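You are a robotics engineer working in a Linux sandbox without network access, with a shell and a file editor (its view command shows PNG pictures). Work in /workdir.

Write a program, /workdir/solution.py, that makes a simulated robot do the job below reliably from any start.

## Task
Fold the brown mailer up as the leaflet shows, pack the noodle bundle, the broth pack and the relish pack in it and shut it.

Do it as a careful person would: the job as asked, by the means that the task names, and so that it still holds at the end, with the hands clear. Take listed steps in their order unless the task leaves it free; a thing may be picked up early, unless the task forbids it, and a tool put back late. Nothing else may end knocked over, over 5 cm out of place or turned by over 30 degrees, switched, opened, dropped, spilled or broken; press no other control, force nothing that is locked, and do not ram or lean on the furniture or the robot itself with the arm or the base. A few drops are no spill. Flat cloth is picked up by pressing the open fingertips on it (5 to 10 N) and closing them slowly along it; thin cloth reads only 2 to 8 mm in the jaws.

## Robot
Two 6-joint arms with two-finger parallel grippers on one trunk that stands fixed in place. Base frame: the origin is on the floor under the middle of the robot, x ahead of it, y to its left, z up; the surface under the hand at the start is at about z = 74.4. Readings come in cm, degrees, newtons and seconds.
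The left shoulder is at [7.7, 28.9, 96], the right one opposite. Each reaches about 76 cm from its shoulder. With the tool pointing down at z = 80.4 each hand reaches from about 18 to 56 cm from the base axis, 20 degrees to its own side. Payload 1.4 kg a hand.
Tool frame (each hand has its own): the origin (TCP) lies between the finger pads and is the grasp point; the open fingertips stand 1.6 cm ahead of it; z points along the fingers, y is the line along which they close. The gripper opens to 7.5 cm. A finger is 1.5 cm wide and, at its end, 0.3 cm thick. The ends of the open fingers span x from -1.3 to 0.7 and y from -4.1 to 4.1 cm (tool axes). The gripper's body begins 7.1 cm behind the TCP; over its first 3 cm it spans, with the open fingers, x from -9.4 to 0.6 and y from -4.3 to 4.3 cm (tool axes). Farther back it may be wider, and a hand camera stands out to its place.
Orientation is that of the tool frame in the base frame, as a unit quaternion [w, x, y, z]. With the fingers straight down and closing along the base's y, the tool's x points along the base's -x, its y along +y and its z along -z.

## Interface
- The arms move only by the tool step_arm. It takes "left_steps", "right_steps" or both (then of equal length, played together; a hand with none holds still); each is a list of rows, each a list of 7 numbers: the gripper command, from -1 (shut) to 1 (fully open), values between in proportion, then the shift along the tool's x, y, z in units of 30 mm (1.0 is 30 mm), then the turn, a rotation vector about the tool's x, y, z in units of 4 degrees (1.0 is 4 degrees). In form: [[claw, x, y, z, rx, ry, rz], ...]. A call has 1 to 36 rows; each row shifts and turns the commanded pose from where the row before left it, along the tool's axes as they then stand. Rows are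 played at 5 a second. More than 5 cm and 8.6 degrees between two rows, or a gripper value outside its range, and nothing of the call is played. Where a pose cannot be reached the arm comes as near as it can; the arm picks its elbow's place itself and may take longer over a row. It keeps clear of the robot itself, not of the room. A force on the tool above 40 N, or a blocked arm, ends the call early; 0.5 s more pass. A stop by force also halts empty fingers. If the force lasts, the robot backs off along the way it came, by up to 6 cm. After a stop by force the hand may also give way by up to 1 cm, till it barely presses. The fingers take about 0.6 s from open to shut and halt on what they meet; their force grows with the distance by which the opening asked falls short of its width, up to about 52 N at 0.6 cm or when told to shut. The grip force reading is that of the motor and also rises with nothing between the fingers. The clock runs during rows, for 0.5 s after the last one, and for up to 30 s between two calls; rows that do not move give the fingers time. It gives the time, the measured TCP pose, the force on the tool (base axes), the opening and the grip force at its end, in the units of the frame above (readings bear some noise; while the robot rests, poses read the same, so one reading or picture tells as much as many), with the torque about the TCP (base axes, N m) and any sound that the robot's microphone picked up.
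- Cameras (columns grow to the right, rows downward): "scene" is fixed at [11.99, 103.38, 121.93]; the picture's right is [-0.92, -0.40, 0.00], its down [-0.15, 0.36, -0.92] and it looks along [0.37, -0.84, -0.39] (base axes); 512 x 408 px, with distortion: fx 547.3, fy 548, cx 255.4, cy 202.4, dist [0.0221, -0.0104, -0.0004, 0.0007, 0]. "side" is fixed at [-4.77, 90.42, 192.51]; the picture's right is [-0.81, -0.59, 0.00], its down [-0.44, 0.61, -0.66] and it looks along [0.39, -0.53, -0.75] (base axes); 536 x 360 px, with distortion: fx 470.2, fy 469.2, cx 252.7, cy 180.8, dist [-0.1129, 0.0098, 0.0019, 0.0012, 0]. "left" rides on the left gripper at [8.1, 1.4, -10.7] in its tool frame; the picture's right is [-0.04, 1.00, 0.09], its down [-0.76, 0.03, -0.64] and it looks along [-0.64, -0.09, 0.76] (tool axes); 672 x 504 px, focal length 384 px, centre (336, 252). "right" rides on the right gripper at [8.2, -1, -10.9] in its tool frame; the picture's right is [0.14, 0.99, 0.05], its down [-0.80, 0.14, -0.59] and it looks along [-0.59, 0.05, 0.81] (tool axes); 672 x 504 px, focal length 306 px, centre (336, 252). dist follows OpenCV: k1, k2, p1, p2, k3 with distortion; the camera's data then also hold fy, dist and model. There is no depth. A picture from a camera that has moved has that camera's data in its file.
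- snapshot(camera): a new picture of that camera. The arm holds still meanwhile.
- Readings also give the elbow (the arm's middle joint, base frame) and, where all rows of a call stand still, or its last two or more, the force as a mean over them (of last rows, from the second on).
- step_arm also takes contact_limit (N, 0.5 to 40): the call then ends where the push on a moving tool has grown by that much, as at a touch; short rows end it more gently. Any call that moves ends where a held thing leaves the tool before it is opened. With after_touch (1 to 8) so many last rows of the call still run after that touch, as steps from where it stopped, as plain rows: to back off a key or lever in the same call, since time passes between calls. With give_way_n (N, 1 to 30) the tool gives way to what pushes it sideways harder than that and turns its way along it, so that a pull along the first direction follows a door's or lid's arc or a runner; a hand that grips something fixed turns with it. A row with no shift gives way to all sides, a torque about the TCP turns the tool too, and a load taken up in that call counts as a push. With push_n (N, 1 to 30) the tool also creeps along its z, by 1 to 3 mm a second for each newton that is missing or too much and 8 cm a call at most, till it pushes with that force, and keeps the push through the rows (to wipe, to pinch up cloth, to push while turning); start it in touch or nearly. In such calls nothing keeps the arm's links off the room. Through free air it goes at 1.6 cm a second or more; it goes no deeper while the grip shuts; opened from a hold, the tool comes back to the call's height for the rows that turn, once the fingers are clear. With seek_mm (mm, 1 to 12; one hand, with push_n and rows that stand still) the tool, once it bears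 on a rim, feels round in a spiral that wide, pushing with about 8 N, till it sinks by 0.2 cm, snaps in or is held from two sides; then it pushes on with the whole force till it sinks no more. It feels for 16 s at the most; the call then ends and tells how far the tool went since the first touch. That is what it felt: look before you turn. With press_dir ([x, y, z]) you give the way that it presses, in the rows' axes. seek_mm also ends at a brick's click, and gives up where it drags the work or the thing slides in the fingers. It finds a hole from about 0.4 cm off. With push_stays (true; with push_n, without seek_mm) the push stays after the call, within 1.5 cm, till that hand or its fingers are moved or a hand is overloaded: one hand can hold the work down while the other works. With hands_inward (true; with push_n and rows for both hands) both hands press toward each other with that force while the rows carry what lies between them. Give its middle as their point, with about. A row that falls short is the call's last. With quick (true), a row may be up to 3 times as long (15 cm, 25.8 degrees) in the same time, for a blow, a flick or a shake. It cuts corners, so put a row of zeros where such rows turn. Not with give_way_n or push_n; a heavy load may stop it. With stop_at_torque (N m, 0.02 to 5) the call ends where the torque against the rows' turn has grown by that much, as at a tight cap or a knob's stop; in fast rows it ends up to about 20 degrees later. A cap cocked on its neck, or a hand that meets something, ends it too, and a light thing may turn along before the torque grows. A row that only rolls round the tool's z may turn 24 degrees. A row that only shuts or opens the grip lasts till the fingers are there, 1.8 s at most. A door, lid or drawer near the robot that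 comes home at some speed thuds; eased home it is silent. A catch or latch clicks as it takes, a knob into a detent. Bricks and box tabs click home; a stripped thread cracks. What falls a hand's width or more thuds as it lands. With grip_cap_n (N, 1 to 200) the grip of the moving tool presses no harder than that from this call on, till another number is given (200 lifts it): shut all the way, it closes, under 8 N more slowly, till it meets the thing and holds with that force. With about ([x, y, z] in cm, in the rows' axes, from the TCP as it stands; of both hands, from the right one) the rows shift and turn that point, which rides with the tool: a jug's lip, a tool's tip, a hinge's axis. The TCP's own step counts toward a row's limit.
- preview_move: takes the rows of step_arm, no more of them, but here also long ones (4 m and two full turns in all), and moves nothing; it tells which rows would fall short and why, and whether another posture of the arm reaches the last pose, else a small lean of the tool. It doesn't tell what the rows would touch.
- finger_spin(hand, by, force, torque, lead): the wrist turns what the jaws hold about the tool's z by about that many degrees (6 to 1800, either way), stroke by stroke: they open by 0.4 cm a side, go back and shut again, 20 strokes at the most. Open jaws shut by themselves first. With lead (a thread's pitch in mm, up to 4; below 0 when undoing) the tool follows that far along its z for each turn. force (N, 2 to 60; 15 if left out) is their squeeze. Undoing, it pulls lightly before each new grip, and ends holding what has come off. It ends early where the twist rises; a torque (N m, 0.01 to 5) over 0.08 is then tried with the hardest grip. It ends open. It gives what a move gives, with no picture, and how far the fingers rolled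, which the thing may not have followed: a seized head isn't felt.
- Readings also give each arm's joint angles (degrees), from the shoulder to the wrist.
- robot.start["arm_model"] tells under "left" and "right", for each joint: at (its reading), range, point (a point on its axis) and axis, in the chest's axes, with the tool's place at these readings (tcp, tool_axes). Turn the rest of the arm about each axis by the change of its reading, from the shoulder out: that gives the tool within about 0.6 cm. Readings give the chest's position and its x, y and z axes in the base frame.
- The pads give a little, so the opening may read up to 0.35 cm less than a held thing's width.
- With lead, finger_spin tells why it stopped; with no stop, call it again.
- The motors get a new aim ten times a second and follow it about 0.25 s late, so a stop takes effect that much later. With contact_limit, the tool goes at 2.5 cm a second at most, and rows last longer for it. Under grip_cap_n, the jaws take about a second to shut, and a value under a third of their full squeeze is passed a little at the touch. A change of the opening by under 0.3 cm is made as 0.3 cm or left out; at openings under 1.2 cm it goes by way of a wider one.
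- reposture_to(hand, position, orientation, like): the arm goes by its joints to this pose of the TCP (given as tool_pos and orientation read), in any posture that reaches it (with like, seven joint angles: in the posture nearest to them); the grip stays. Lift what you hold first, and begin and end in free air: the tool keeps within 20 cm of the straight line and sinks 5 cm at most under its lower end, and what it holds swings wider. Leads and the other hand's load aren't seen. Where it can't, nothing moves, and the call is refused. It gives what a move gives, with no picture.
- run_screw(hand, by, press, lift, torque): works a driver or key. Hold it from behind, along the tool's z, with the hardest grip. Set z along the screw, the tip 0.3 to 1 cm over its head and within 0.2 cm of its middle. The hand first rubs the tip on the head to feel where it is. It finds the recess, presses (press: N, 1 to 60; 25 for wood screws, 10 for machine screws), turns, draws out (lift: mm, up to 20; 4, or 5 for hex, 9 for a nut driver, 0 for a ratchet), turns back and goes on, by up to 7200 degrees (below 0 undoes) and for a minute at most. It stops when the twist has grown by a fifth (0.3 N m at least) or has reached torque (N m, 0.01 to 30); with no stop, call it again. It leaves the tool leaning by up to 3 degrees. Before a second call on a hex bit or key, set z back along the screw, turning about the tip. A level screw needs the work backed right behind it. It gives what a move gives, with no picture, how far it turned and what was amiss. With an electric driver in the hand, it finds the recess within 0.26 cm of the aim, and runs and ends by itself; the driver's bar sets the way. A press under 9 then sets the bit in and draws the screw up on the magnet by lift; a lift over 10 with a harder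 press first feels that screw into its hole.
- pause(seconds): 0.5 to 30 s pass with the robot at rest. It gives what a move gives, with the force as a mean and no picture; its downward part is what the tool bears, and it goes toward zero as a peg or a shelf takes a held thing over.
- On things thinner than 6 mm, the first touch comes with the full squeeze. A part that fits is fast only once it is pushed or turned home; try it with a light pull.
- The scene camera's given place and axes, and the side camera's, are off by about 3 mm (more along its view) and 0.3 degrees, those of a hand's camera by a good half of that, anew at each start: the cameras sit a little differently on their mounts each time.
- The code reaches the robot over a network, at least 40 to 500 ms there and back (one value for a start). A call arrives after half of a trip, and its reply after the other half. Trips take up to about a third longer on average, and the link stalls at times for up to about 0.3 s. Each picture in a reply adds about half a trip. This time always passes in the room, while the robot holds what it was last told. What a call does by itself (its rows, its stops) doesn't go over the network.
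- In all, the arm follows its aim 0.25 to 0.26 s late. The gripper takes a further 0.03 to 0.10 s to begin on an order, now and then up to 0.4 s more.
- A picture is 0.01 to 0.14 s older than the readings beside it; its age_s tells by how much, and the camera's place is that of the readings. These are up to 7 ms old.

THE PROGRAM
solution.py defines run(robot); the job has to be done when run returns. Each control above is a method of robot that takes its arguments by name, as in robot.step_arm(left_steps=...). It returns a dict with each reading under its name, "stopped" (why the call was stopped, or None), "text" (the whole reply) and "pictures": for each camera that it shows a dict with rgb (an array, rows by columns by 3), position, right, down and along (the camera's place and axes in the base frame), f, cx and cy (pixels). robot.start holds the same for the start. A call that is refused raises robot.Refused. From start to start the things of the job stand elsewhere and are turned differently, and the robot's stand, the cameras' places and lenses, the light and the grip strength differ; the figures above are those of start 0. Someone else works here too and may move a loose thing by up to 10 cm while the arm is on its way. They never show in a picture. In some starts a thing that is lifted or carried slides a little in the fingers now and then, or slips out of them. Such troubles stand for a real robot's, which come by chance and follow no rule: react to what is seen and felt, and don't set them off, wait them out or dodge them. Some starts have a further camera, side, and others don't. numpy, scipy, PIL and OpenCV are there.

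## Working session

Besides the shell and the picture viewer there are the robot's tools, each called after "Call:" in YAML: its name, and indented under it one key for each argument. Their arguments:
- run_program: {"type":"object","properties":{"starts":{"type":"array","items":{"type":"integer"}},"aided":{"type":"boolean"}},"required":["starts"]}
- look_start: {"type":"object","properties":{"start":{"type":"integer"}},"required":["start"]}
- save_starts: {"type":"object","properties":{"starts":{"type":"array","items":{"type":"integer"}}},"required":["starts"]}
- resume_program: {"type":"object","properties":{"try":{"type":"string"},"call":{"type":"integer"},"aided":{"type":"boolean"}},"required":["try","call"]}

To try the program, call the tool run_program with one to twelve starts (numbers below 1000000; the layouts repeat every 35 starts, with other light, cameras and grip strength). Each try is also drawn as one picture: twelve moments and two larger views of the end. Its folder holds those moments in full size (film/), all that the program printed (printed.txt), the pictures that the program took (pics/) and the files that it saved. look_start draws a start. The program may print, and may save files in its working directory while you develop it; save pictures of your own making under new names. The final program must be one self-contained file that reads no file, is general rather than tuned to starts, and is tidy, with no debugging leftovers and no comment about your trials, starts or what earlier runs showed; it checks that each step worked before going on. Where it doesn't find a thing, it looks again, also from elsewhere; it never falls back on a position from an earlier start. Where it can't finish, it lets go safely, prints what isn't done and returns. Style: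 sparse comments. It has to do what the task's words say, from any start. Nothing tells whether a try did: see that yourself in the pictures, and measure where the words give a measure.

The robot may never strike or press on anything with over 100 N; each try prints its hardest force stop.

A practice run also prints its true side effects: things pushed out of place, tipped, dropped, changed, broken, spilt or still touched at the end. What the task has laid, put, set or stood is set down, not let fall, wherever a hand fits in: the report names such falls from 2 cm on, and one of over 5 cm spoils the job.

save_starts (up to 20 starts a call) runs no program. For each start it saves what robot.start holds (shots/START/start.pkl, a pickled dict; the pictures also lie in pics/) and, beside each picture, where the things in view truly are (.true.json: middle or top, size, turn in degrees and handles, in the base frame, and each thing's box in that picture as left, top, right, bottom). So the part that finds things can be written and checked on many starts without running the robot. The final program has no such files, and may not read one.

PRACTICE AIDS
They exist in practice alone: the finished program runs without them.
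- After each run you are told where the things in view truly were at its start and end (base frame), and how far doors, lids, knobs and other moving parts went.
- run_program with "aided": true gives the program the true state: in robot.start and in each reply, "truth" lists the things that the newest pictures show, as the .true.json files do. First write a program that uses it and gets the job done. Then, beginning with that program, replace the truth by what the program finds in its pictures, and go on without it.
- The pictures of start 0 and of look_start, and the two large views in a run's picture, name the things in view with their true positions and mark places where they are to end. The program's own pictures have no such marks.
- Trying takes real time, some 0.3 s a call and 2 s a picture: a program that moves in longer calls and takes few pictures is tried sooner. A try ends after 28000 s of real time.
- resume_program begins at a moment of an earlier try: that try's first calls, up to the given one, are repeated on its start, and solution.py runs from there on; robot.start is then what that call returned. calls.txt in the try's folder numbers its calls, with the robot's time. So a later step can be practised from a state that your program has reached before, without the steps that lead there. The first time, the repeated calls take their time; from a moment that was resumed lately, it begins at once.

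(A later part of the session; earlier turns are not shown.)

```bash
cd /workdir; ls; ls dev; wc -l dev/*.py; cat dev/core.py
```

```text
dev
pics
runs
shots
solution.py
start0
H.npy
aid.py
base0.py
body.py
boxm.py
cal.pkl
cfg.txt
coll.py
coll2.py
core.py
crease.py
d.sh
dry.sh
e1.py
e2.py
e3.py
e4.py
e5.py
e6.py
e7.py
err.pkl
err1.py
err2.py
flat.py
fm.py
fold.py
last.sh
lg.py
lid.py
lid_v1.py
mk.sh
py
reach.py
rect.py
rs.py
sim.py
st.py
t1.py
top.py
tr.py
wr.py
x.py
    74 dev/aid.py
    51 dev/base0.py
     6 dev/body.py
    50 dev/boxm.py
    16 dev/coll.py
    33 dev/coll2.py
   294 dev/core.py
    20 dev/crease.py
    44 dev/e1.py
    28 dev/e2.py
    27 dev/e3.py
    30 dev/e4.py
    32 dev/e5.py
    35 dev/e6.py
    21 dev/e7.py
    18 dev/err1.py
    29 dev/err2.py
    71 dev/flat.py
     5 dev/fm.py
   372 dev/fold.py
     3 dev/lg.py
   147 dev/lid.py
   132 dev/lid_v1.py
    18 dev/reach.py
    23 dev/rect.py
    35 dev/rs.py
   182 dev/sim.py
    14 dev/st.py
    15 dev/t1.py
    16 dev/top.py
     8 dev/tr.py
    12 dev/wr.py
     6 dev/x.py
  1867 total
import re
from itertools import islice, product

import cv2
import numpy as np
from scipy.optimize import least_squares
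from scipy.spatial.transform import Rotation as Rot

UP = np.array([0.0, 0.0, 1.0])


class Failed(Exception):
    pass


# ---------------------------------------------------------------- geometry

def unit(v):
    v = np.asarray(v, float)
    return v / np.linalg.norm(v)


def sin(deg):
    return np.sin(np.radians(deg))


def cos(deg):
    return np.cos(np.radians(deg))


def wrap(deg):
    return (deg + 180) % 360 - 180


def pose(p=(0, 0, 0), R=None):
    T = np.eye(4)
    T[:3, 3] = p
    if R is not None:
        T[:3, :3] = R
    return T


def turn(rotvec, about=(0, 0, 0)):
    R = cv2.Rodrigues(np.radians(np.asarray(rotvec, float)))[0]
    return pose(about - R @ about, R)


def rotvec(R):
    return Rot.from_matrix(R[:3, :3]).as_rotvec(degrees=True)


def inv(T):
    return pose(-T[:3, :3].T @ T[:3, 3], T[:3, :3].T)


def apply(T, points):
    return np.asarray(points, float) @ T[:3, :3].T + T[:3, 3]


def heading(T):
    return np.degrees(np.arctan2(T[1, 0], T[0, 0]))


def flat_pose(x, y, z, yaw):
    return pose((x, y, z)) @ turn(yaw * UP)


def tool(p, z, x):
    z = unit(z)
    x = unit(x - z * (z @ x))
    return pose(p, np.c_[x, np.cross(z, x), z])


def hand(p, facing, pitch=0, roll=0):
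    """Fingers down with the camera towards `facing`; then their tips swing that way by pitch, to its left by roll."""
    return pose(p) @ turn(facing * UP) @ turn([roll, 0, 0]) @ turn([0, -pitch, 0]) @ turn([180, 0, 0])


def blend(A, B, t):
    T = A @ turn(t * rotvec(inv(A) @ B))
    T[:3, 3] = (1 - t) * A[:3, 3] + t * B[:3, 3]
    return T


def gap(A, B):
    return np.linalg.norm(A[:3, 3] - B[:3, 3]), np.linalg.norm(rotvec(inv(A) @ B))


# ---------------------------------------------------------------- arms

TIP = pose((0, 0, 1.6))
LIMITS = np.array([[-148, 173], [-88, 118], [16, 175], [-88, 88], [2, 178], [-118, 118]], float)
UPPER_ARM, FOREARM, ELBOW_BEND, WRIST = 26.4, 25.22, 13.76, 7.4
STIFFNESS = np.array([7500, 7500, 7500, 1000, 1000, 1000], float)  # N cm per radian
WRIST_TO_TIP, CAMERA = np.array([4.39, 0.0, 18.23]), np.array([9.5, 0.0, -13.5])


class Arm:
    """Kinematics of one arm. All poses are those of the point between the fingertips."""

    def __init__(self, name, side):
        self.name, self.side = name, side
        self.root = np.array([6.0, 30.0 * side, 96.0])
        self.set_errors(np.zeros(14))

    def set_errors(self, e):
        self.errors = e
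        self.mount = pose(e[6:9]) @ turn([e[12], e[13], 0], self.root)
        self.tool_shift = pose(e[9:12])

    def forward(self, q):
        a = -self.side * q[0]
        out, across = np.array([cos(a), sin(a), 0]), np.array([-sin(a), cos(a), 0])
        u, f, d, x0 = (sin(t) * out + cos(t) * UP for t in
                       (q[1], q[1] + q[2] - ELBOW_BEND, sum(q[1:4]), sum(q[1:4]) + 90))
        b, r = self.side * (q[4] - 90), -self.side * q[5]
        z, y0 = cos(b) * d + sin(b) * across, cos(b) * across - sin(b) * d
        R = np.array([cos(r) * x0 + sin(r) * y0, cos(r) * y0 - sin(r) * x0, z]).T
        return pose(self.root + 2 * out + UPPER_ARM * u + FOREARM * f + WRIST * d + R @ WRIST_TO_TIP, R)

    def inverse(self, T):
        x, z = T[:3, 0], T[:3, 2]
        w = apply(T, -WRIST_TO_TIP) - self.root
        a = np.arctan2(w[1], w[0])
        out, across = np.array([np.cos(a), np.sin(a), 0]), np.array([-np.sin(a), np.cos(a), 0])
        pitch = np.arctan2(z @ out, z[2]) % (2 * np.pi)
        u, v = w @ out - WRIST * np.sin(pitch) - 2, w[2] - WRIST * np.cos(pitch)
        c = (u * u + v * v - UPPER_ARM ** 2 - FOREARM ** 2) / (2 * UPPER_ARM * FOREARM)
        bend = np.arccos(max(c, -1)) if c < 1 else 1 - c
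        q2 = np.arctan2(u, v) - np.arctan2(FOREARM * np.sin(bend), UPPER_ARM + FOREARM * np.cos(bend))
        q3 = bend + np.radians(ELBOW_BEND)
        q5 = np.pi / 2 + self.side * np.arcsin(np.clip(z @ across, -1, 1))
        x0 = np.cos(pitch) * out - np.sin(pitch) * UP
        q6 = self.side * np.arctan2(x0 @ T[:3, 1], x0 @ x)
        return np.degrees([-self.side * a, q2, q3, pitch - q2 - q3, q5, q6])

    def true_pose(self, q):
        return self.mount @ self.forward(q + self.errors[:6]) @ self.tool_shift

    def joints_for(self, T):
        return self.inverse(inv(self.mount) @ T @ inv(self.tool_shift)) - self.errors[:6]

    def margin(self, T):
        q = self.joints_for(T)
        x, _, z = apply(T, [-WRIST_TO_TIP, CAMERA]).T
        clear = np.hypot(np.maximum(0, x - 14), np.maximum(0, abs(z - 86.8) - 2.5)) - [7.4, 2]
        return min((q - LIMITS[:, 0]).min(), (LIMITS[:, 1] - q).min(), 6 * clear.min())

    def jacobian(self, q, at=(0, 0, 0)):
        tip = apply(self.forward(q), at)
        return np.array([apply(self.forward(q + 0.1 * e), at) - tip for e in np.eye(6)]).T / np.radians(0.1)

    def loaded(self, T, force, at=(0, 0, 0)):
        """The pose to command so that, at T, the soft joints push with this force at this point of the tool."""
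        q = self.joints_for(T)
        return self.true_pose(q + np.degrees(self.jacobian(q + self.errors[:6], at).T @ force / STIFFNESS))

    def push(self, lead=None):
        """The force with which the tip pushes when the command leads the joints by this much."""
        lead = self.q_aim - self.q if lead is None else lead
        weight = np.sqrt(STIFFNESS)
        return np.linalg.lstsq(self.jacobian(self.q).T / weight[:, None], np.radians(lead) * weight, rcond=None)[0]

    def read(self, reply):
        w, x, y, z = reply[self.name + "_orientation"]
        self.reading = pose(reply[self.name + "_tool_pos"], Rot.from_quat([x, y, z, w]).as_matrix()) @ TIP
        self.q = self.inverse(self.reading)
        self.force = np.array(reply[self.name + "_ft_force"], float)
        self.width = reply[self.name + "_grip_width"]

    @property
    def now(self):
        return self.true_pose(self.q)

    @property
    def aim(self):
        return self.true_pose(self.q_aim)


class Motion:
    def __init__(self, robot):
        self.robot = robot
        self.left, self.right = self.arms = Arm("left", 1), Arm("right", -1)
        self.heard = ""
        self.take(robot.start)
        for arm in self.arms:
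            arm.q_aim, arm.opening, arm.synced = arm.q, min(arm.width, 7.5), True

    def take(self, reply):
        self.reply = reply
        self.heard += " ".join(re.findall(r"heard:.*", reply["text"]))
        for arm in self.arms:
            arm.read(reply)

    def rows(self, tracks):
        for i in range(max(map(len, tracks.values()))):
            goals = {arm: track[min(i, len(track) - 1)] for arm, track in tracks.items()}
            size = max(np.divide(gap(arm.forward(arm.q_aim), arm.forward(q)), (4, 8)).max() for arm, (q, _) in goals.items())
            for left in range(int(size) + 1, 0, -1):
                row = {}
                for arm, (goal, arm.opening) in goals.items():
                    q = arm.q_aim + (goal - arm.q_aim) / left
                    D = TIP @ inv(arm.forward(arm.q_aim)) @ arm.forward(q) @ inv(TIP)
                    row[arm.name + "_steps"] = [float(v) for v in (arm.opening / 3.75 - 1, *D[:3, 3] / 3, *rotvec(D) / 4)]
                    arm.q_aim = q
                yield row

    def play(self, tracks, **options):
        """Plays, for each arm, a list of (joint angles, opening). Tells whether it was played to its end."""
        rows = self.rows(tracks)
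        while call := list(islice(rows, 36)):
            self.take(self.robot.step_arm(**{key: [row[key] for row in call] for key in call[0]}, **options))
            if self.reply["stopped"] or re.search(r"\brow \d", self.reply["text"]):
                for arm in tracks:
                    arm.q_aim, arm.synced = arm.q, False
                if "left the tool" not in self.reply["text"]:
                    raise Failed(self.reply["stopped"] or "a move fell short")
                return False
        return True

    def resync(self, arm):
        """Sets the commanded pose anew; the hand has to be in free air."""
        T = arm.reading @ inv(TIP)
        x, y, z, w = Rot.from_matrix(T[:3, :3]).as_quat()
        arm.q_aim, arm.synced = arm.q, True
        self.take(self.robot.reposture_to(hand=arm.name, position=T[:3, 3].tolist(), orientation=[w, x, y, z]))

    def line(self, arm, poses, speed=2.0, opening=None):
        opening = arm.opening if opening is None else opening
        track, A = [], arm.aim
        for B in poses:
            d, a = gap(A, B)
            n = int(max(d / speed, a / min(7, 4 * speed)) - 1e-6) + 1
            for i in range(1, n + 1):
                T = blend(A, B, i / n)
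                if arm.margin(T) < 0:
                    raise Failed(f"the {arm.name} hand cannot reach {T[:3, 3].round(1)} {arm.joints_for(T).round()}")
                track.append((arm.joints_for(T), opening))
            A = B
        return track

    def sweep(self, arm, T, opening=None):
        opening = arm.opening if opening is None else opening
        if arm.margin(T) < 0:
            raise Failed(f"the {arm.name} hand cannot reach {T[:3, 3].round(1)} {arm.joints_for(T).round()}")
        if not arm.synced:
            self.resync(arm)
        q0, q1 = arm.q_aim, arm.joints_for(T)
        probes = [arm.forward(q) for q in np.linspace(q0, q1, 9)]
        n = int(8 * max(max(d / 3.5, a / 7.5) for d, a in map(gap, probes, probes[1:]))) + 1
        return [(q, opening) for q in np.linspace(q0, q1, n + 1)[1:]]

    def move(self, arm, *poses, speed=2.0, opening=None):
        return self.play({arm: self.line(arm, poses, speed, opening)})

    def swing(self, arm, T, opening=None):
        return self.play({arm: self.sweep(arm, T, opening)})

    def wait(self, seconds):
        self.take(self.robot.pause(seconds=seconds))

    def grip(self, arm, opening, force=200):
        self.play({arm: [(arm.q_aim, opening)]}, grip_cap_n=force)

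    def release(self, arm, opening):
        self.move(arm, arm.now)
        self.grip(arm, opening)
        arm.synced = False

    def follow(self, arm, path, first, last, most=10, stride=1.5, force=0.0, brace=None):
        """Leads the tip along path(first..last) against a load, pushing as hard as that takes. Tells how far it got."""
        ts = np.linspace(first, last + 0.2 * (last - first), 121)
        points = np.array([path(t)[:3, 3] for t in ts])
        way = np.r_[0, np.linalg.norm(np.diff(points, axis=0), axis=1).cumsum()]
        ahead = np.gradient(points, way, axis=0)
        i, stalls = 0, 0
        while way[100] - way[i] > 0.15 and stalls < 2:
            j = min(100, np.searchsorted(way, way[i] + stride))
            goals = {arm: arm.loaded(path(ts[j]), force * ahead[j])}
            goals.update({holder: holder.loaded(T, -0.7 * force * ahead[j]) for holder, T in (brace or {}).items()})
            self.play({mover: self.line(mover, [T], 1) for mover, T in goals.items()})
            before, i = i, min(119, np.linalg.norm(points - arm.now[:3, 3], axis=1).argmin())
            give = ((ahead[j] @ arm.jacobian(arm.q)) ** 2 / STIFFNESS).sum()
            stalls += force >= most and i <= before + 1
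            force = np.clip(force + 0.8 * (way[j] - way[i]) / give, 0, most)
        return ts[i]

    def settle(self, arm, T, tolerance=0.12, tries=3):
        """Shifts the command till the tip rests at T in spite of the joints' friction."""
        for _ in range(tries):
            miss = (T - arm.now)[:3, 3]
            if np.abs(miss).max() < tolerance:
                break
            self.move(arm, pose(0.8 * miss.clip(-1, 1)) @ arm.aim)
```

```bash
cd /workdir; cat dev/boxm.py dev/fold.py
```

```text
# ---------------------------------------------------------------- the mailer
# Its frame lies on the counter under the middle of the base: x to the right, y towards the lid.

CARD = 0.3
HALF_X, HALF_Y, HEIGHT = 10.33, 5.9, 6.3
EAR_X, WING_X, LID_Y, TUCK_Y = 10.0, 9.22, 12.23, 23.75
TOP_X, INNER_X, EDGE_X = 16.63, 17.31, 23.45


def mirrored(half):
    return half + [(-x, y) for x, y in half[::-1]]


def cut_panels():
    """name: (parent, point on the crease, axis of the crease, outline on the flat blank)"""
    panels = {
        "base": (None, None, None, mirrored([(HALF_X, -HALF_Y), (HALF_X, HALF_Y)])),
        "front": ("base", (0, -HALF_Y), (-1, 0), mirrored([(EAR_X, -12.2), (EAR_X, -HALF_Y)])),
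        "back": ("base", (0, HALF_Y), (1, 0), mirrored([(EAR_X, HALF_Y), (EAR_X, LID_Y)])),
        "lid": ("back", (0, LID_Y), (1, 0), mirrored([(WING_X, LID_Y), (WING_X, TUCK_Y)])),
        "tuck": ("lid", (0, TUCK_Y), (1, 0), mirrored([(8.77, TUCK_Y), (8.75, 27.6), (8.1, 28.8), (6.95, 29.4)])),
    }
    ear = [(EAR_X, 6.2), (15.2, 6.2), (15.5, 6.5), (15.5, 10.42), (13.0, 11.83), (EAR_X, 12.02)]
    wing = [(WING_X, 12.6), (10.13, 12.67), (11.44, 13.3), (12.98, 14.8), (14.6, 17.28), (14.6, 21.15), (WING_X, 23.08)]
    sides = {
        "front ear": ("front", EAR_X, [(x, -y) for x, y in ear[::-1]]),
        "back ear": ("back", EAR_X, ear),
        "wing": ("lid", WING_X, wing),
        "outer": ("base", HALF_X, [(HALF_X, -6.06), (TOP_X, -6.06), (TOP_X, 6.06), (HALF_X, 6.06)]),
        "top": ("outer", TOP_X, [(TOP_X, -5.67), (INNER_X, -5.64), (INNER_X, 5.64), (TOP_X, 5.67)]),
        "inner": ("top", INNER_X, [(INNER_X, -5.64), (EDGE_X, -5.35), (EDGE_X, 5.35), (INNER_X, 5.64)]),
    }
    for side, s in (("left ", -1), ("right ", 1)):
        for name, (parent, x, outline) in sides.items():
            parent = side + parent if parent in sides else parent
            panels[side + name] = (parent, (s * x, 0), (0, -s), [(s * u, v) for u, v in outline[::s]])
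    return panels


PANELS = cut_panels()


def panel_frames(B, folds):
    frames = {"base": B}
    for name, (parent, point, axis, _) in PANELS.items():
        if parent:
            frames[name] = frames[parent] @ turn(folds.get(name, 0) * np.r_[axis, 0], np.r_[point, CARD / 2])
    return frames


# ---------------------------------------------------------------- folding
# Poses are written for the left hand in the mailer's frame; the right hand takes their mirror images.

FLEX = 45.0  # N per cm by which the links bend, unseen by the motors
GRIP_X, GRIP_PITCH = -6.3, -22


def overfold(rest):
    """How far a crease has to be bent to spring back to this angle."""
    return 11 + rest / 0.63


def moment(length, angle):
    """What it takes, in N cm, to bend a crease of this length on to this angle."""
    return 1.35 * length * np.radians(min(angle, 7 + 0.38 * angle))


def around(hinge, angle, r, off):
    """(outward, up) of a point r along a panel folded by angle, and off its outer face."""
    return hinge + r * cos(angle) + off * sin(angle), CARD / 2 + r * sin(angle) - off * cos(angle)


class Folder(Motion):
    def spot(self, arm, p, facing, pitch=0, roll=0, finger=0, force=None, frame=np.eye(4)):
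        """The pose that puts the tip (or the finger that far from it) at p, pushing with force."""
        T = frame @ hand(p, facing, pitch, roll) @ pose([0, -finger, 0])
        T = self.B @ np.diag([arm.side, 1, 1, 1]) @ T @ np.diag([1, arm.side, 1, 1])
        if force is None:
            return T
        force = self.B[:3, :3] @ np.multiply(force, [arm.side, 1, 1])
        return arm.loaded(pose(force / FLEX) @ T, force, (0, finger * arm.side, 0))

    def where(self, arm, finger=0):
        return apply(inv(self.B) @ arm.now, (0, finger * arm.side, 0)) * [arm.side, 1, 1]

    def other(self, arm):
        return self.right if arm is self.left else self.left

    def park(self, *arms):
        self.play({arm: self.sweep(arm, hand([32, 30 * arm.side, 90], 180)) for arm in arms})

    def rise(self, arm, by=10):
        self.move(arm, arm.now, pose(by * UP) @ arm.now)

    def hop(self, arm, T, opening=None, height=8.5):
        """Goes to T by a way that lies above the walls."""
        A, B = (pose(max(0, self.B[2, 3] + height - P[2, 3]) * UP) @ P for P in (arm.aim, T))
        if A[2, 3] > arm.aim[2, 3] + 0.5:
            self.move(arm, A)
        self.swing(arm, B, opening)
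        if B[2, 3] > T[2, 3] + 0.5:
            self.move(arm, T)

    def hold(self, arm, x, y, *stance, force=20):
        self.swing(arm, self.spot(arm, [x, y, 9], *stance[:2]), 0)
        self.move(arm, self.spot(arm, [x, y, 3], *stance[:2]), self.spot(arm, [x, y, 0.8], *stance))
        self.move(arm, self.spot(arm, [x, y, 0.5], *stance, force=-force * UP), speed=1)

    def easy(self, arm, p):
        """The tip at p, leaning towards the shoulder as far as the distance calls for."""
        d = p - arm.root
        return hand(p, np.degrees(np.arctan2(d[1], d[0])) + 180, -np.clip(1.2 * (np.hypot(*d[:2]) - 28), 0, 45))

    def slide_blank(self, goal):
        """One stroke: a finger of each hand presses on the flat blank and takes it along."""
        middle = pose([0, 7, 0])
        way = [blend(self.B @ middle, goal @ middle, t) @ inv(middle) for t in np.linspace(0, 1, 21)]
        pairs = [[(-13.5, 0), (13.5, 0)], [(-12.7, -9), (11.7, 19)], [(-11.7, 19), (12.7, -9)], [(3, -9), (-3, 26.5)]]
        pairs = [np.c_[pair[::order], [CARD, CARD]] for pair in pairs for order in (1, -1)]
        pair = max(pairs, key=lambda pair: unit(-np.diff(apply(way[10], pair), axis=0)[0])[1])
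        paths = {arm: np.array([apply(B, point) for B in way]) for arm, point in zip(self.arms, pair)}

        def pressing(arm, p, drag=0):
            return arm.joints_for(arm.loaded(self.easy(arm, p), drag - 12 * UP)), 0

        self.play({arm: self.sweep(arm, self.easy(arm, path[0] + 5 * UP), 0) for arm, path in paths.items()})
        self.play({arm: self.line(arm, [self.easy(arm, path[0])], 1.2) + [pressing(arm, path[0])] for arm, path in paths.items()})
        drags = {arm: [6 * unit(v) for v in np.gradient(path, axis=0)] for arm, path in paths.items()}
        self.play({arm: [pressing(arm, *step) for step in zip(path, drags[arm])] for arm, path in paths.items()})
        note(self, 'slid', *self.arms)
        self.play({arm: self.line(arm, [pose(-0.5 * UP) @ arm.now, pose(6 * UP) @ arm.now]) for arm in self.arms})
        self.look('slid')

    def pinch_up(self, arm, edge, facing, pitch, inner, lift, squeeze=10):
        """Catches a flat flap's edge with one finger while the other bears down behind its crease, and rocks it up."""
        inward = inner * np.array([sin(facing), -cos(facing), 0])
        level, tilt = 0.5 * abs(sin(pitch)), 2.3
        for attempt in range(5):
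            p = np.r_[edge, level] - 0.25 * inward

            def above(z):
                return self.spot(arm, p + z * UP, facing, pitch, inner * -tilt, -3.75 * inner)

            self.swing(arm, above(3.5), 7.5)
            self.move(arm, above(0.6))
            self.settle(arm, above(0.6), 0.08, 4)
            self.move(arm, above(-0.2))
            self.move(arm, self.spot(arm, p + 6.15 * (inward + sin(tilt) * UP), facing, pitch, inner * -tilt, 2.4 * inner,
                                     3 * inward - 28 * UP), speed=0.8)
            self.grip(arm, 0, squeeze)
            note(self, 'squeeze', arm)
            if arm.width > 5.3:
                break
            tilt += 1
            self.rise(arm, 2)
            self.grip(arm, 7.5)
            self.look()
        else:
            raise Failed("no flap's edge could be caught")
        width = arm.width
        pivot = p + 7.35 * inward + CARD * UP

        def rocked(angle, opening, force=26, shift=0):
            T = self.spot(arm, pivot + shift, facing, pitch, inner * angle, inner * opening / 2, force * (0.1 * inward - UP))
            return arm.joints_for(T)

        self.play({arm: [(rocked(angle, width), 0) for angle in np.linspace(-1, lift, 14)]})
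        self.wait(1)
        note(self, 'rocked', arm)
        self.play({arm: [(arm.q_aim + t * (rocked(lift, 7.4, 12) - arm.q_aim), 7.4) for t in np.linspace(0.2, 1, 5)]})
        self.move(arm, pose(0.7 * UP) @ arm.now, above(5))
        self.look('pinched')

    def on_front(self, arm, wall=90, base=0, force=None):
        """The hand on the front wall, when that and the base stand at these angles to the counter."""
        y, z = around(-HALF_Y, base, 2 * HALF_Y, 0)
        return self.spot(arm, [GRIP_X, 0, 0.6], 180, GRIP_PITCH, force=force, frame=pose([0, -y, z]) @ turn([90 - wall, 0, 0]))

    def grab_front(self, arm):
        def closing(opening, z=0.0, force=None):
            p = np.array([GRIP_X, -5.5, 0.5 + z]) + (1 - opening / 7.5) * np.array([0, -0.25, 0.8])
            return self.spot(arm, p, 180, GRIP_PITCH, 0, opening / 2, force)

        self.swing(arm, closing(7.5, 5), 7.5)
        self.move(arm, closing(7.5, 0.3))
        self.play({arm: [(arm.joints_for(closing(w, 0, -min(10, 2.5 * w) * UP)), w) for w in np.linspace(7.5, 0, 16)]}, grip_cap_n=200)
        self.move(arm, arm.now)
        self.look()
        self.grip(arm, 1.8)
        self.move(arm, self.on_front(arm, force=-5 * UP))
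        self.grip(arm, 0)
        self.look('closed')
        note(self, 'closed', arm)

    def tow(self, arm, goal):
        """Draws the mailer, held by its front wall, over the counter."""
        self.move(arm, self.on_front(arm))
        self.B = goal
        self.move(arm, self.on_front(arm), speed=1)
        self.settle(arm, self.on_front(arm), 0.3, 2)
        self.look('towed')

    def front_wall(self, arm):
        self.pinch_up(arm, (-4, -12.2), 180, -10, 1, 28)
        self.pinch_up(arm, (-4, -12.3), 180, -10, 1, 48, 7)
        self.grab_front(arm)

    def back_wall(self, arm, over=143):
        """Turns the base up and over the back wall, which stays on the counter."""
        holder = self.other(arm)

        def arc(a, ahead=0.0, down=0.0):
            return self.on_front(arm, max(a - 10, 90 - a / 4), a, np.array([0, ahead, -down]))

        def lifting(a):
            force = (moment(20, a) + 18) / (2 * HALF_Y)
            return arc(a, force * sin(a), np.interp(a, [80, 108], [0, 6]) - force * cos(a))

        self.tow(arm, self.place(arm, 31.2, -4, -73))
        self.hold(holder, -7, 11.2, 180, -24, 17, force=22)
        self.move(arm, *map(lifting, np.linspace(5, 80, 15)))
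        note(self, 'up', arm, holder)
        self.move(arm, *map(lifting, np.linspace(84, 108, 8)))
        note(self, 'up', arm, holder)
        self.move(holder, holder.now, self.spot(holder, [-11, 14.5, 2], 188, -15), self.spot(holder, [-20, 14, 6], 215, -15),
                  self.spot(holder, [-24, 10, 14], 230, -25))
        note(self, 'left', arm)
        self.play({holder: self.sweep(holder, hand([32, 30 * holder.side, 90], 180)),
                   arm: self.line(arm, [arc(a, np.interp(a, [108, 125], [3, 0]), 8) for a in np.linspace(108, 120, 10)])})
        note(self, 'beyond', arm)
        self.B = self.place(arm, 32, -2, -48)
        self.move(arm, arc(125, 0, 7), speed=1)
        note(self, 'turned', arm)
        for a in np.linspace(125, over, 4)[1:]:
            self.move(arm, arc(a, 0, 6), speed=0.5)
            note(self, 'to %.0f' % a, arm)
        self.wait(8)
        note(self, 'over', arm)
        self.move(arm, *map(arc, np.linspace(over, 85, 12)))
        note(self, 'back', arm)
        self.B = self.place(arm, 38, -4, -70)
        self.move(arm, *map(arc, np.linspace(60, 5, 12)), arc(0, 0, 5), speed=1.2)
        self.look('back')

    def place(self, arm, x, y, yaw):
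        return flat_pose(x, arm.side * y, self.B[2, 3], arm.side * (yaw + 90) - 90)

    def crease_front(self, arm, over=160):
        """Bends the front wall so far in that it springs back to upright."""
        holder = self.other(arm)

        def arc(a, up=0):
            y, z = around(HALF_Y, a, 5.2, 0.5)
            return self.spot(arm, [-5.5, -y, z + up], 180, GRIP_PITCH, np.interp(a, [50, 110], [-18, 0]))

        self.hold(holder, -4.5, 2.5, 180, -40, 0)
        self.release(arm, 3)
        self.move(arm, self.on_front(arm, 75), self.spot(arm, [GRIP_X, -9, 7.5], 180, GRIP_PITCH, -20))
        self.move(arm, self.spot(arm, [-5.5, -12.5, 6], 180, GRIP_PITCH, -18), arc(40), opening=0)
        note(self, 'behind', arm)
        self.follow(arm, arc, 40, over, most=12, stride=2.5, force=1)
        self.wait(6)
        note(self, 'over', arm, holder)
        self.move(arm, *map(arc, np.linspace(over, 70, 10)), arc(70, 4), speed=1)
        self.rise(holder, 8)
        self.look('creased')

    def ear(self, arm, end, over=155):
        """end is -1 for the front ear, 1 for the back one."""
        name = "back" if end > 0 else "front"
        wall = panel_frames(np.eye(4), self.folds)[name]

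        def arc(a, out=0, up=0):
            x, z = around(EAR_X, a, np.interp(a, [0, 60], [4.7, 4.2]), 0.55)
            height = np.interp(a, [10, 70], [3.3, 1.3]) if end > 0 else 2
            pitch = np.interp(a, [30, 90], [-54, -40]) if end > 0 else -40
            roll = np.interp(a, [0, 45], [0, -20]) if end > 0 else np.interp(a, [30, 140], [-10, 20])
            return self.spot(arm, apply(wall, [-x - out, end * (HALF_Y + height), z]) + up * UP, 180, pitch, roll)

        self.hop(arm, arc(-14, 4), 0)
        self.move(arm, arc(-14))
        note(self, 'behind', arm)
        self.follow(arm, arc, -14, 80, most=5)
        note(self, 'half', arm)
        self.follow(arm, arc, 80, over, most=6, force=1.5)
        self.wait(2)
        note(self, 'over', arm)
        self.move(arm, *map(arc, np.linspace(over, 60, 6)), arc(60, 5, 2))
        self.look('ear')

    def take_front(self, arm):
        self.hop(arm, self.on_front(arm), 3)
        self.grip(arm, 0)
        self.look('held')

    def leave_front(self, arm):
        self.release(arm, 2.5)
        self.move(arm, pose(7.5 * UP) @ self.on_front(arm))

    def aside(self, arm):
        self.swing(arm, self.spot(arm, [-19, -3, 10], 180, -30))

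    def ears(self, arm):
        self.take_front(self.other(arm))
        self.ear(arm, -1)
        self.ear(arm, 1)

    def all_ears(self, arm):
        self.aside(arm)
        self.ears(arm)
        self.leave_front(self.other(arm))
        self.aside(self.other(arm))
        self.ears(self.other(arm))

    def prop_back(self, arm):
        """Holds the back wall upright by its ear."""
        def on_ear(angle, up=0.0, force=None):
            wall = pose([0, HALF_Y, CARD / 2]) @ turn([angle - 90, 0, 0])
            return self.spot(arm, [-EAR_X, -3.7 - up / 2, 3.3 + up], 270, -47, force=force, frame=wall)

        self.leave_front(arm)
        self.look()
        angle = self.folds["back"]
        self.swing(arm, self.spot(arm, [-12, -4, 9], 270, -30), 5)
        self.move(arm, on_ear(angle, 4), on_ear(angle))
        self.grip(arm, 0)
        note(self, 'ear held', arm)
        self.move(arm, *[on_ear(a, force=-4 * UP) for a in np.linspace(angle, 90, 6)], speed=1)
        note(self, 'propped', arm)

    def straddle(self, arm, outer, roll):
        """One finger outside the side wall, the other on its inner half, which is rolled over this far."""
        def heading_(a):
            return np.array([-cos(a), 0, sin(a)])

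        top = np.array([-HALF_X, -1.5, CARD / 2]) + HEIGHT * heading_(outer)
        low = top - 3.3 * heading_(outer) + CARD / 2 * heading_(outer - 90)
        high = top + 0.68 * heading_(outer + roll / 2) + 3.3 * heading_(outer + roll) + CARD / 2 * heading_(outer + roll - 90)
        span = high - low
        opening = min(7.5, np.linalg.norm(span) * np.interp(outer, [20, 55], [0, 1]))
        lean = min(np.interp(outer, [45, 80], [58, 68]), np.degrees(np.arctan2(span[2], span[0])))
        force = np.interp(roll, [60, 120], [2, 0]) * heading_(outer + roll + 90) - np.interp(roll, [60, 120], [0, 2]) * UP
        high[2] = max(high[2], 1.2)
        return arm.joints_for(self.spot(arm, high, 270, -20, lean, -opening / 2, force)), opening

    def roll(self, arm, *stages):
        for part in zip(stages, stages[1:]):
            self.play({arm: [self.straddle(arm, *p) for p in np.linspace(*part, 9)[1:]]}, grip_cap_n=20)
            note(self, 'roll', arm)

    def raise_side(self, arm, on_box):
        holder = self.other(arm)

        def rod(x, z):
            return self.spot(arm, [x, -1.5, z], 270, -20, 58)

        self.hop(arm, rod(-26, 4), 0)
        self.move(holder, self.B @ turn([-15, 0, 0], [0, HALF_Y, 0]) @ inv(self.B) @ on_box(holder))
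        self.move(arm, rod(-25.3, 0.6))
        self.settle(arm, rod(-25.3, 0.6), 0.2)
        self.move(arm, rod(-22, 0.6), speed=1)
        note(self, 'under', arm)
        self.move(holder, on_box(holder, force=-6 * UP))
        self.move(arm, arm.true_pose(self.straddle(arm, 5, 40)[0]), speed=1)
        self.roll(arm, (5, 40), (45, 35), (90, 55))

    def lock_side(self, arm):
        """Closes the double wall low down, then draws its tabs down into their slots."""
        def closing(x, z, lean, down):
            opening = x / cos(lean)
            T = self.spot(arm, [x - HALF_X - CARD / 2, -1.5, z], 270, -20, lean, -opening / 2, -down * UP)
            return arm.joints_for(T), opening

        def at(x, z, lean, down=0):
            return self.spot(arm, [x, -1.5, z], 270, -20, lean, force=-down * UP)

        self.roll(arm, (90, 55), (90, 115))
        stages = (3.7, 5.6, 32, 2), (3.7, 3.4, 12, 3), (2.9, 1.9, 3, 2)
        self.play({arm: [closing(*p) for part in zip(stages, stages[1:]) for p in np.linspace(*part, 9)[1:]]}, grip_cap_n=25)
        note(self, 'closing', arm)
        self.heard = ""
        for _ in range(3):
            self.release(arm, 3.2)
            self.move(arm, at(-9.2, 1.5, 6))
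            self.grip(arm, 0)
            note(self, 'shut', arm)
            for lean in (14, -8, 10, -14, 6):
                if arm.width > 1.2:
                    self.move(arm, at(-9.8, 1.5, lean), speed=0.6)
                    note(self, 'rocked', arm)
            self.grip(arm, 0, 6)
            self.move(arm, at(-9.8, 1, 0, 10))
            note(self, 'down', arm)
            if "click" in self.heard:
                break
        else:
            raise Failed("a side wall's tabs did not click home")
        self.release(arm, 3)
        self.move(arm, self.on_side(arm), pose(6 * UP) @ self.on_side(arm))
        self.look('side')

    def on_side(self, arm, force=None):
        return self.spot(arm, [-EAR_X, -1.5, 2.5], 270, -20, force=force)

    def side_walls(self, arm):
        holder = self.other(arm)
        self.raise_side(arm, self.on_front)
        self.prop_back(holder)
        self.lock_side(arm)
        self.second_side(holder)

    def second_side(self, arm):
        holder = self.other(arm)
        self.release(arm, 3)
        self.move(arm, self.spot(arm, [-10.5, -2, 8.5], 270, -35))
        self.aside(arm)
        self.look()
        self.take_front(holder)
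        self.raise_side(arm, self.on_front)
        self.lock_side(arm)
```

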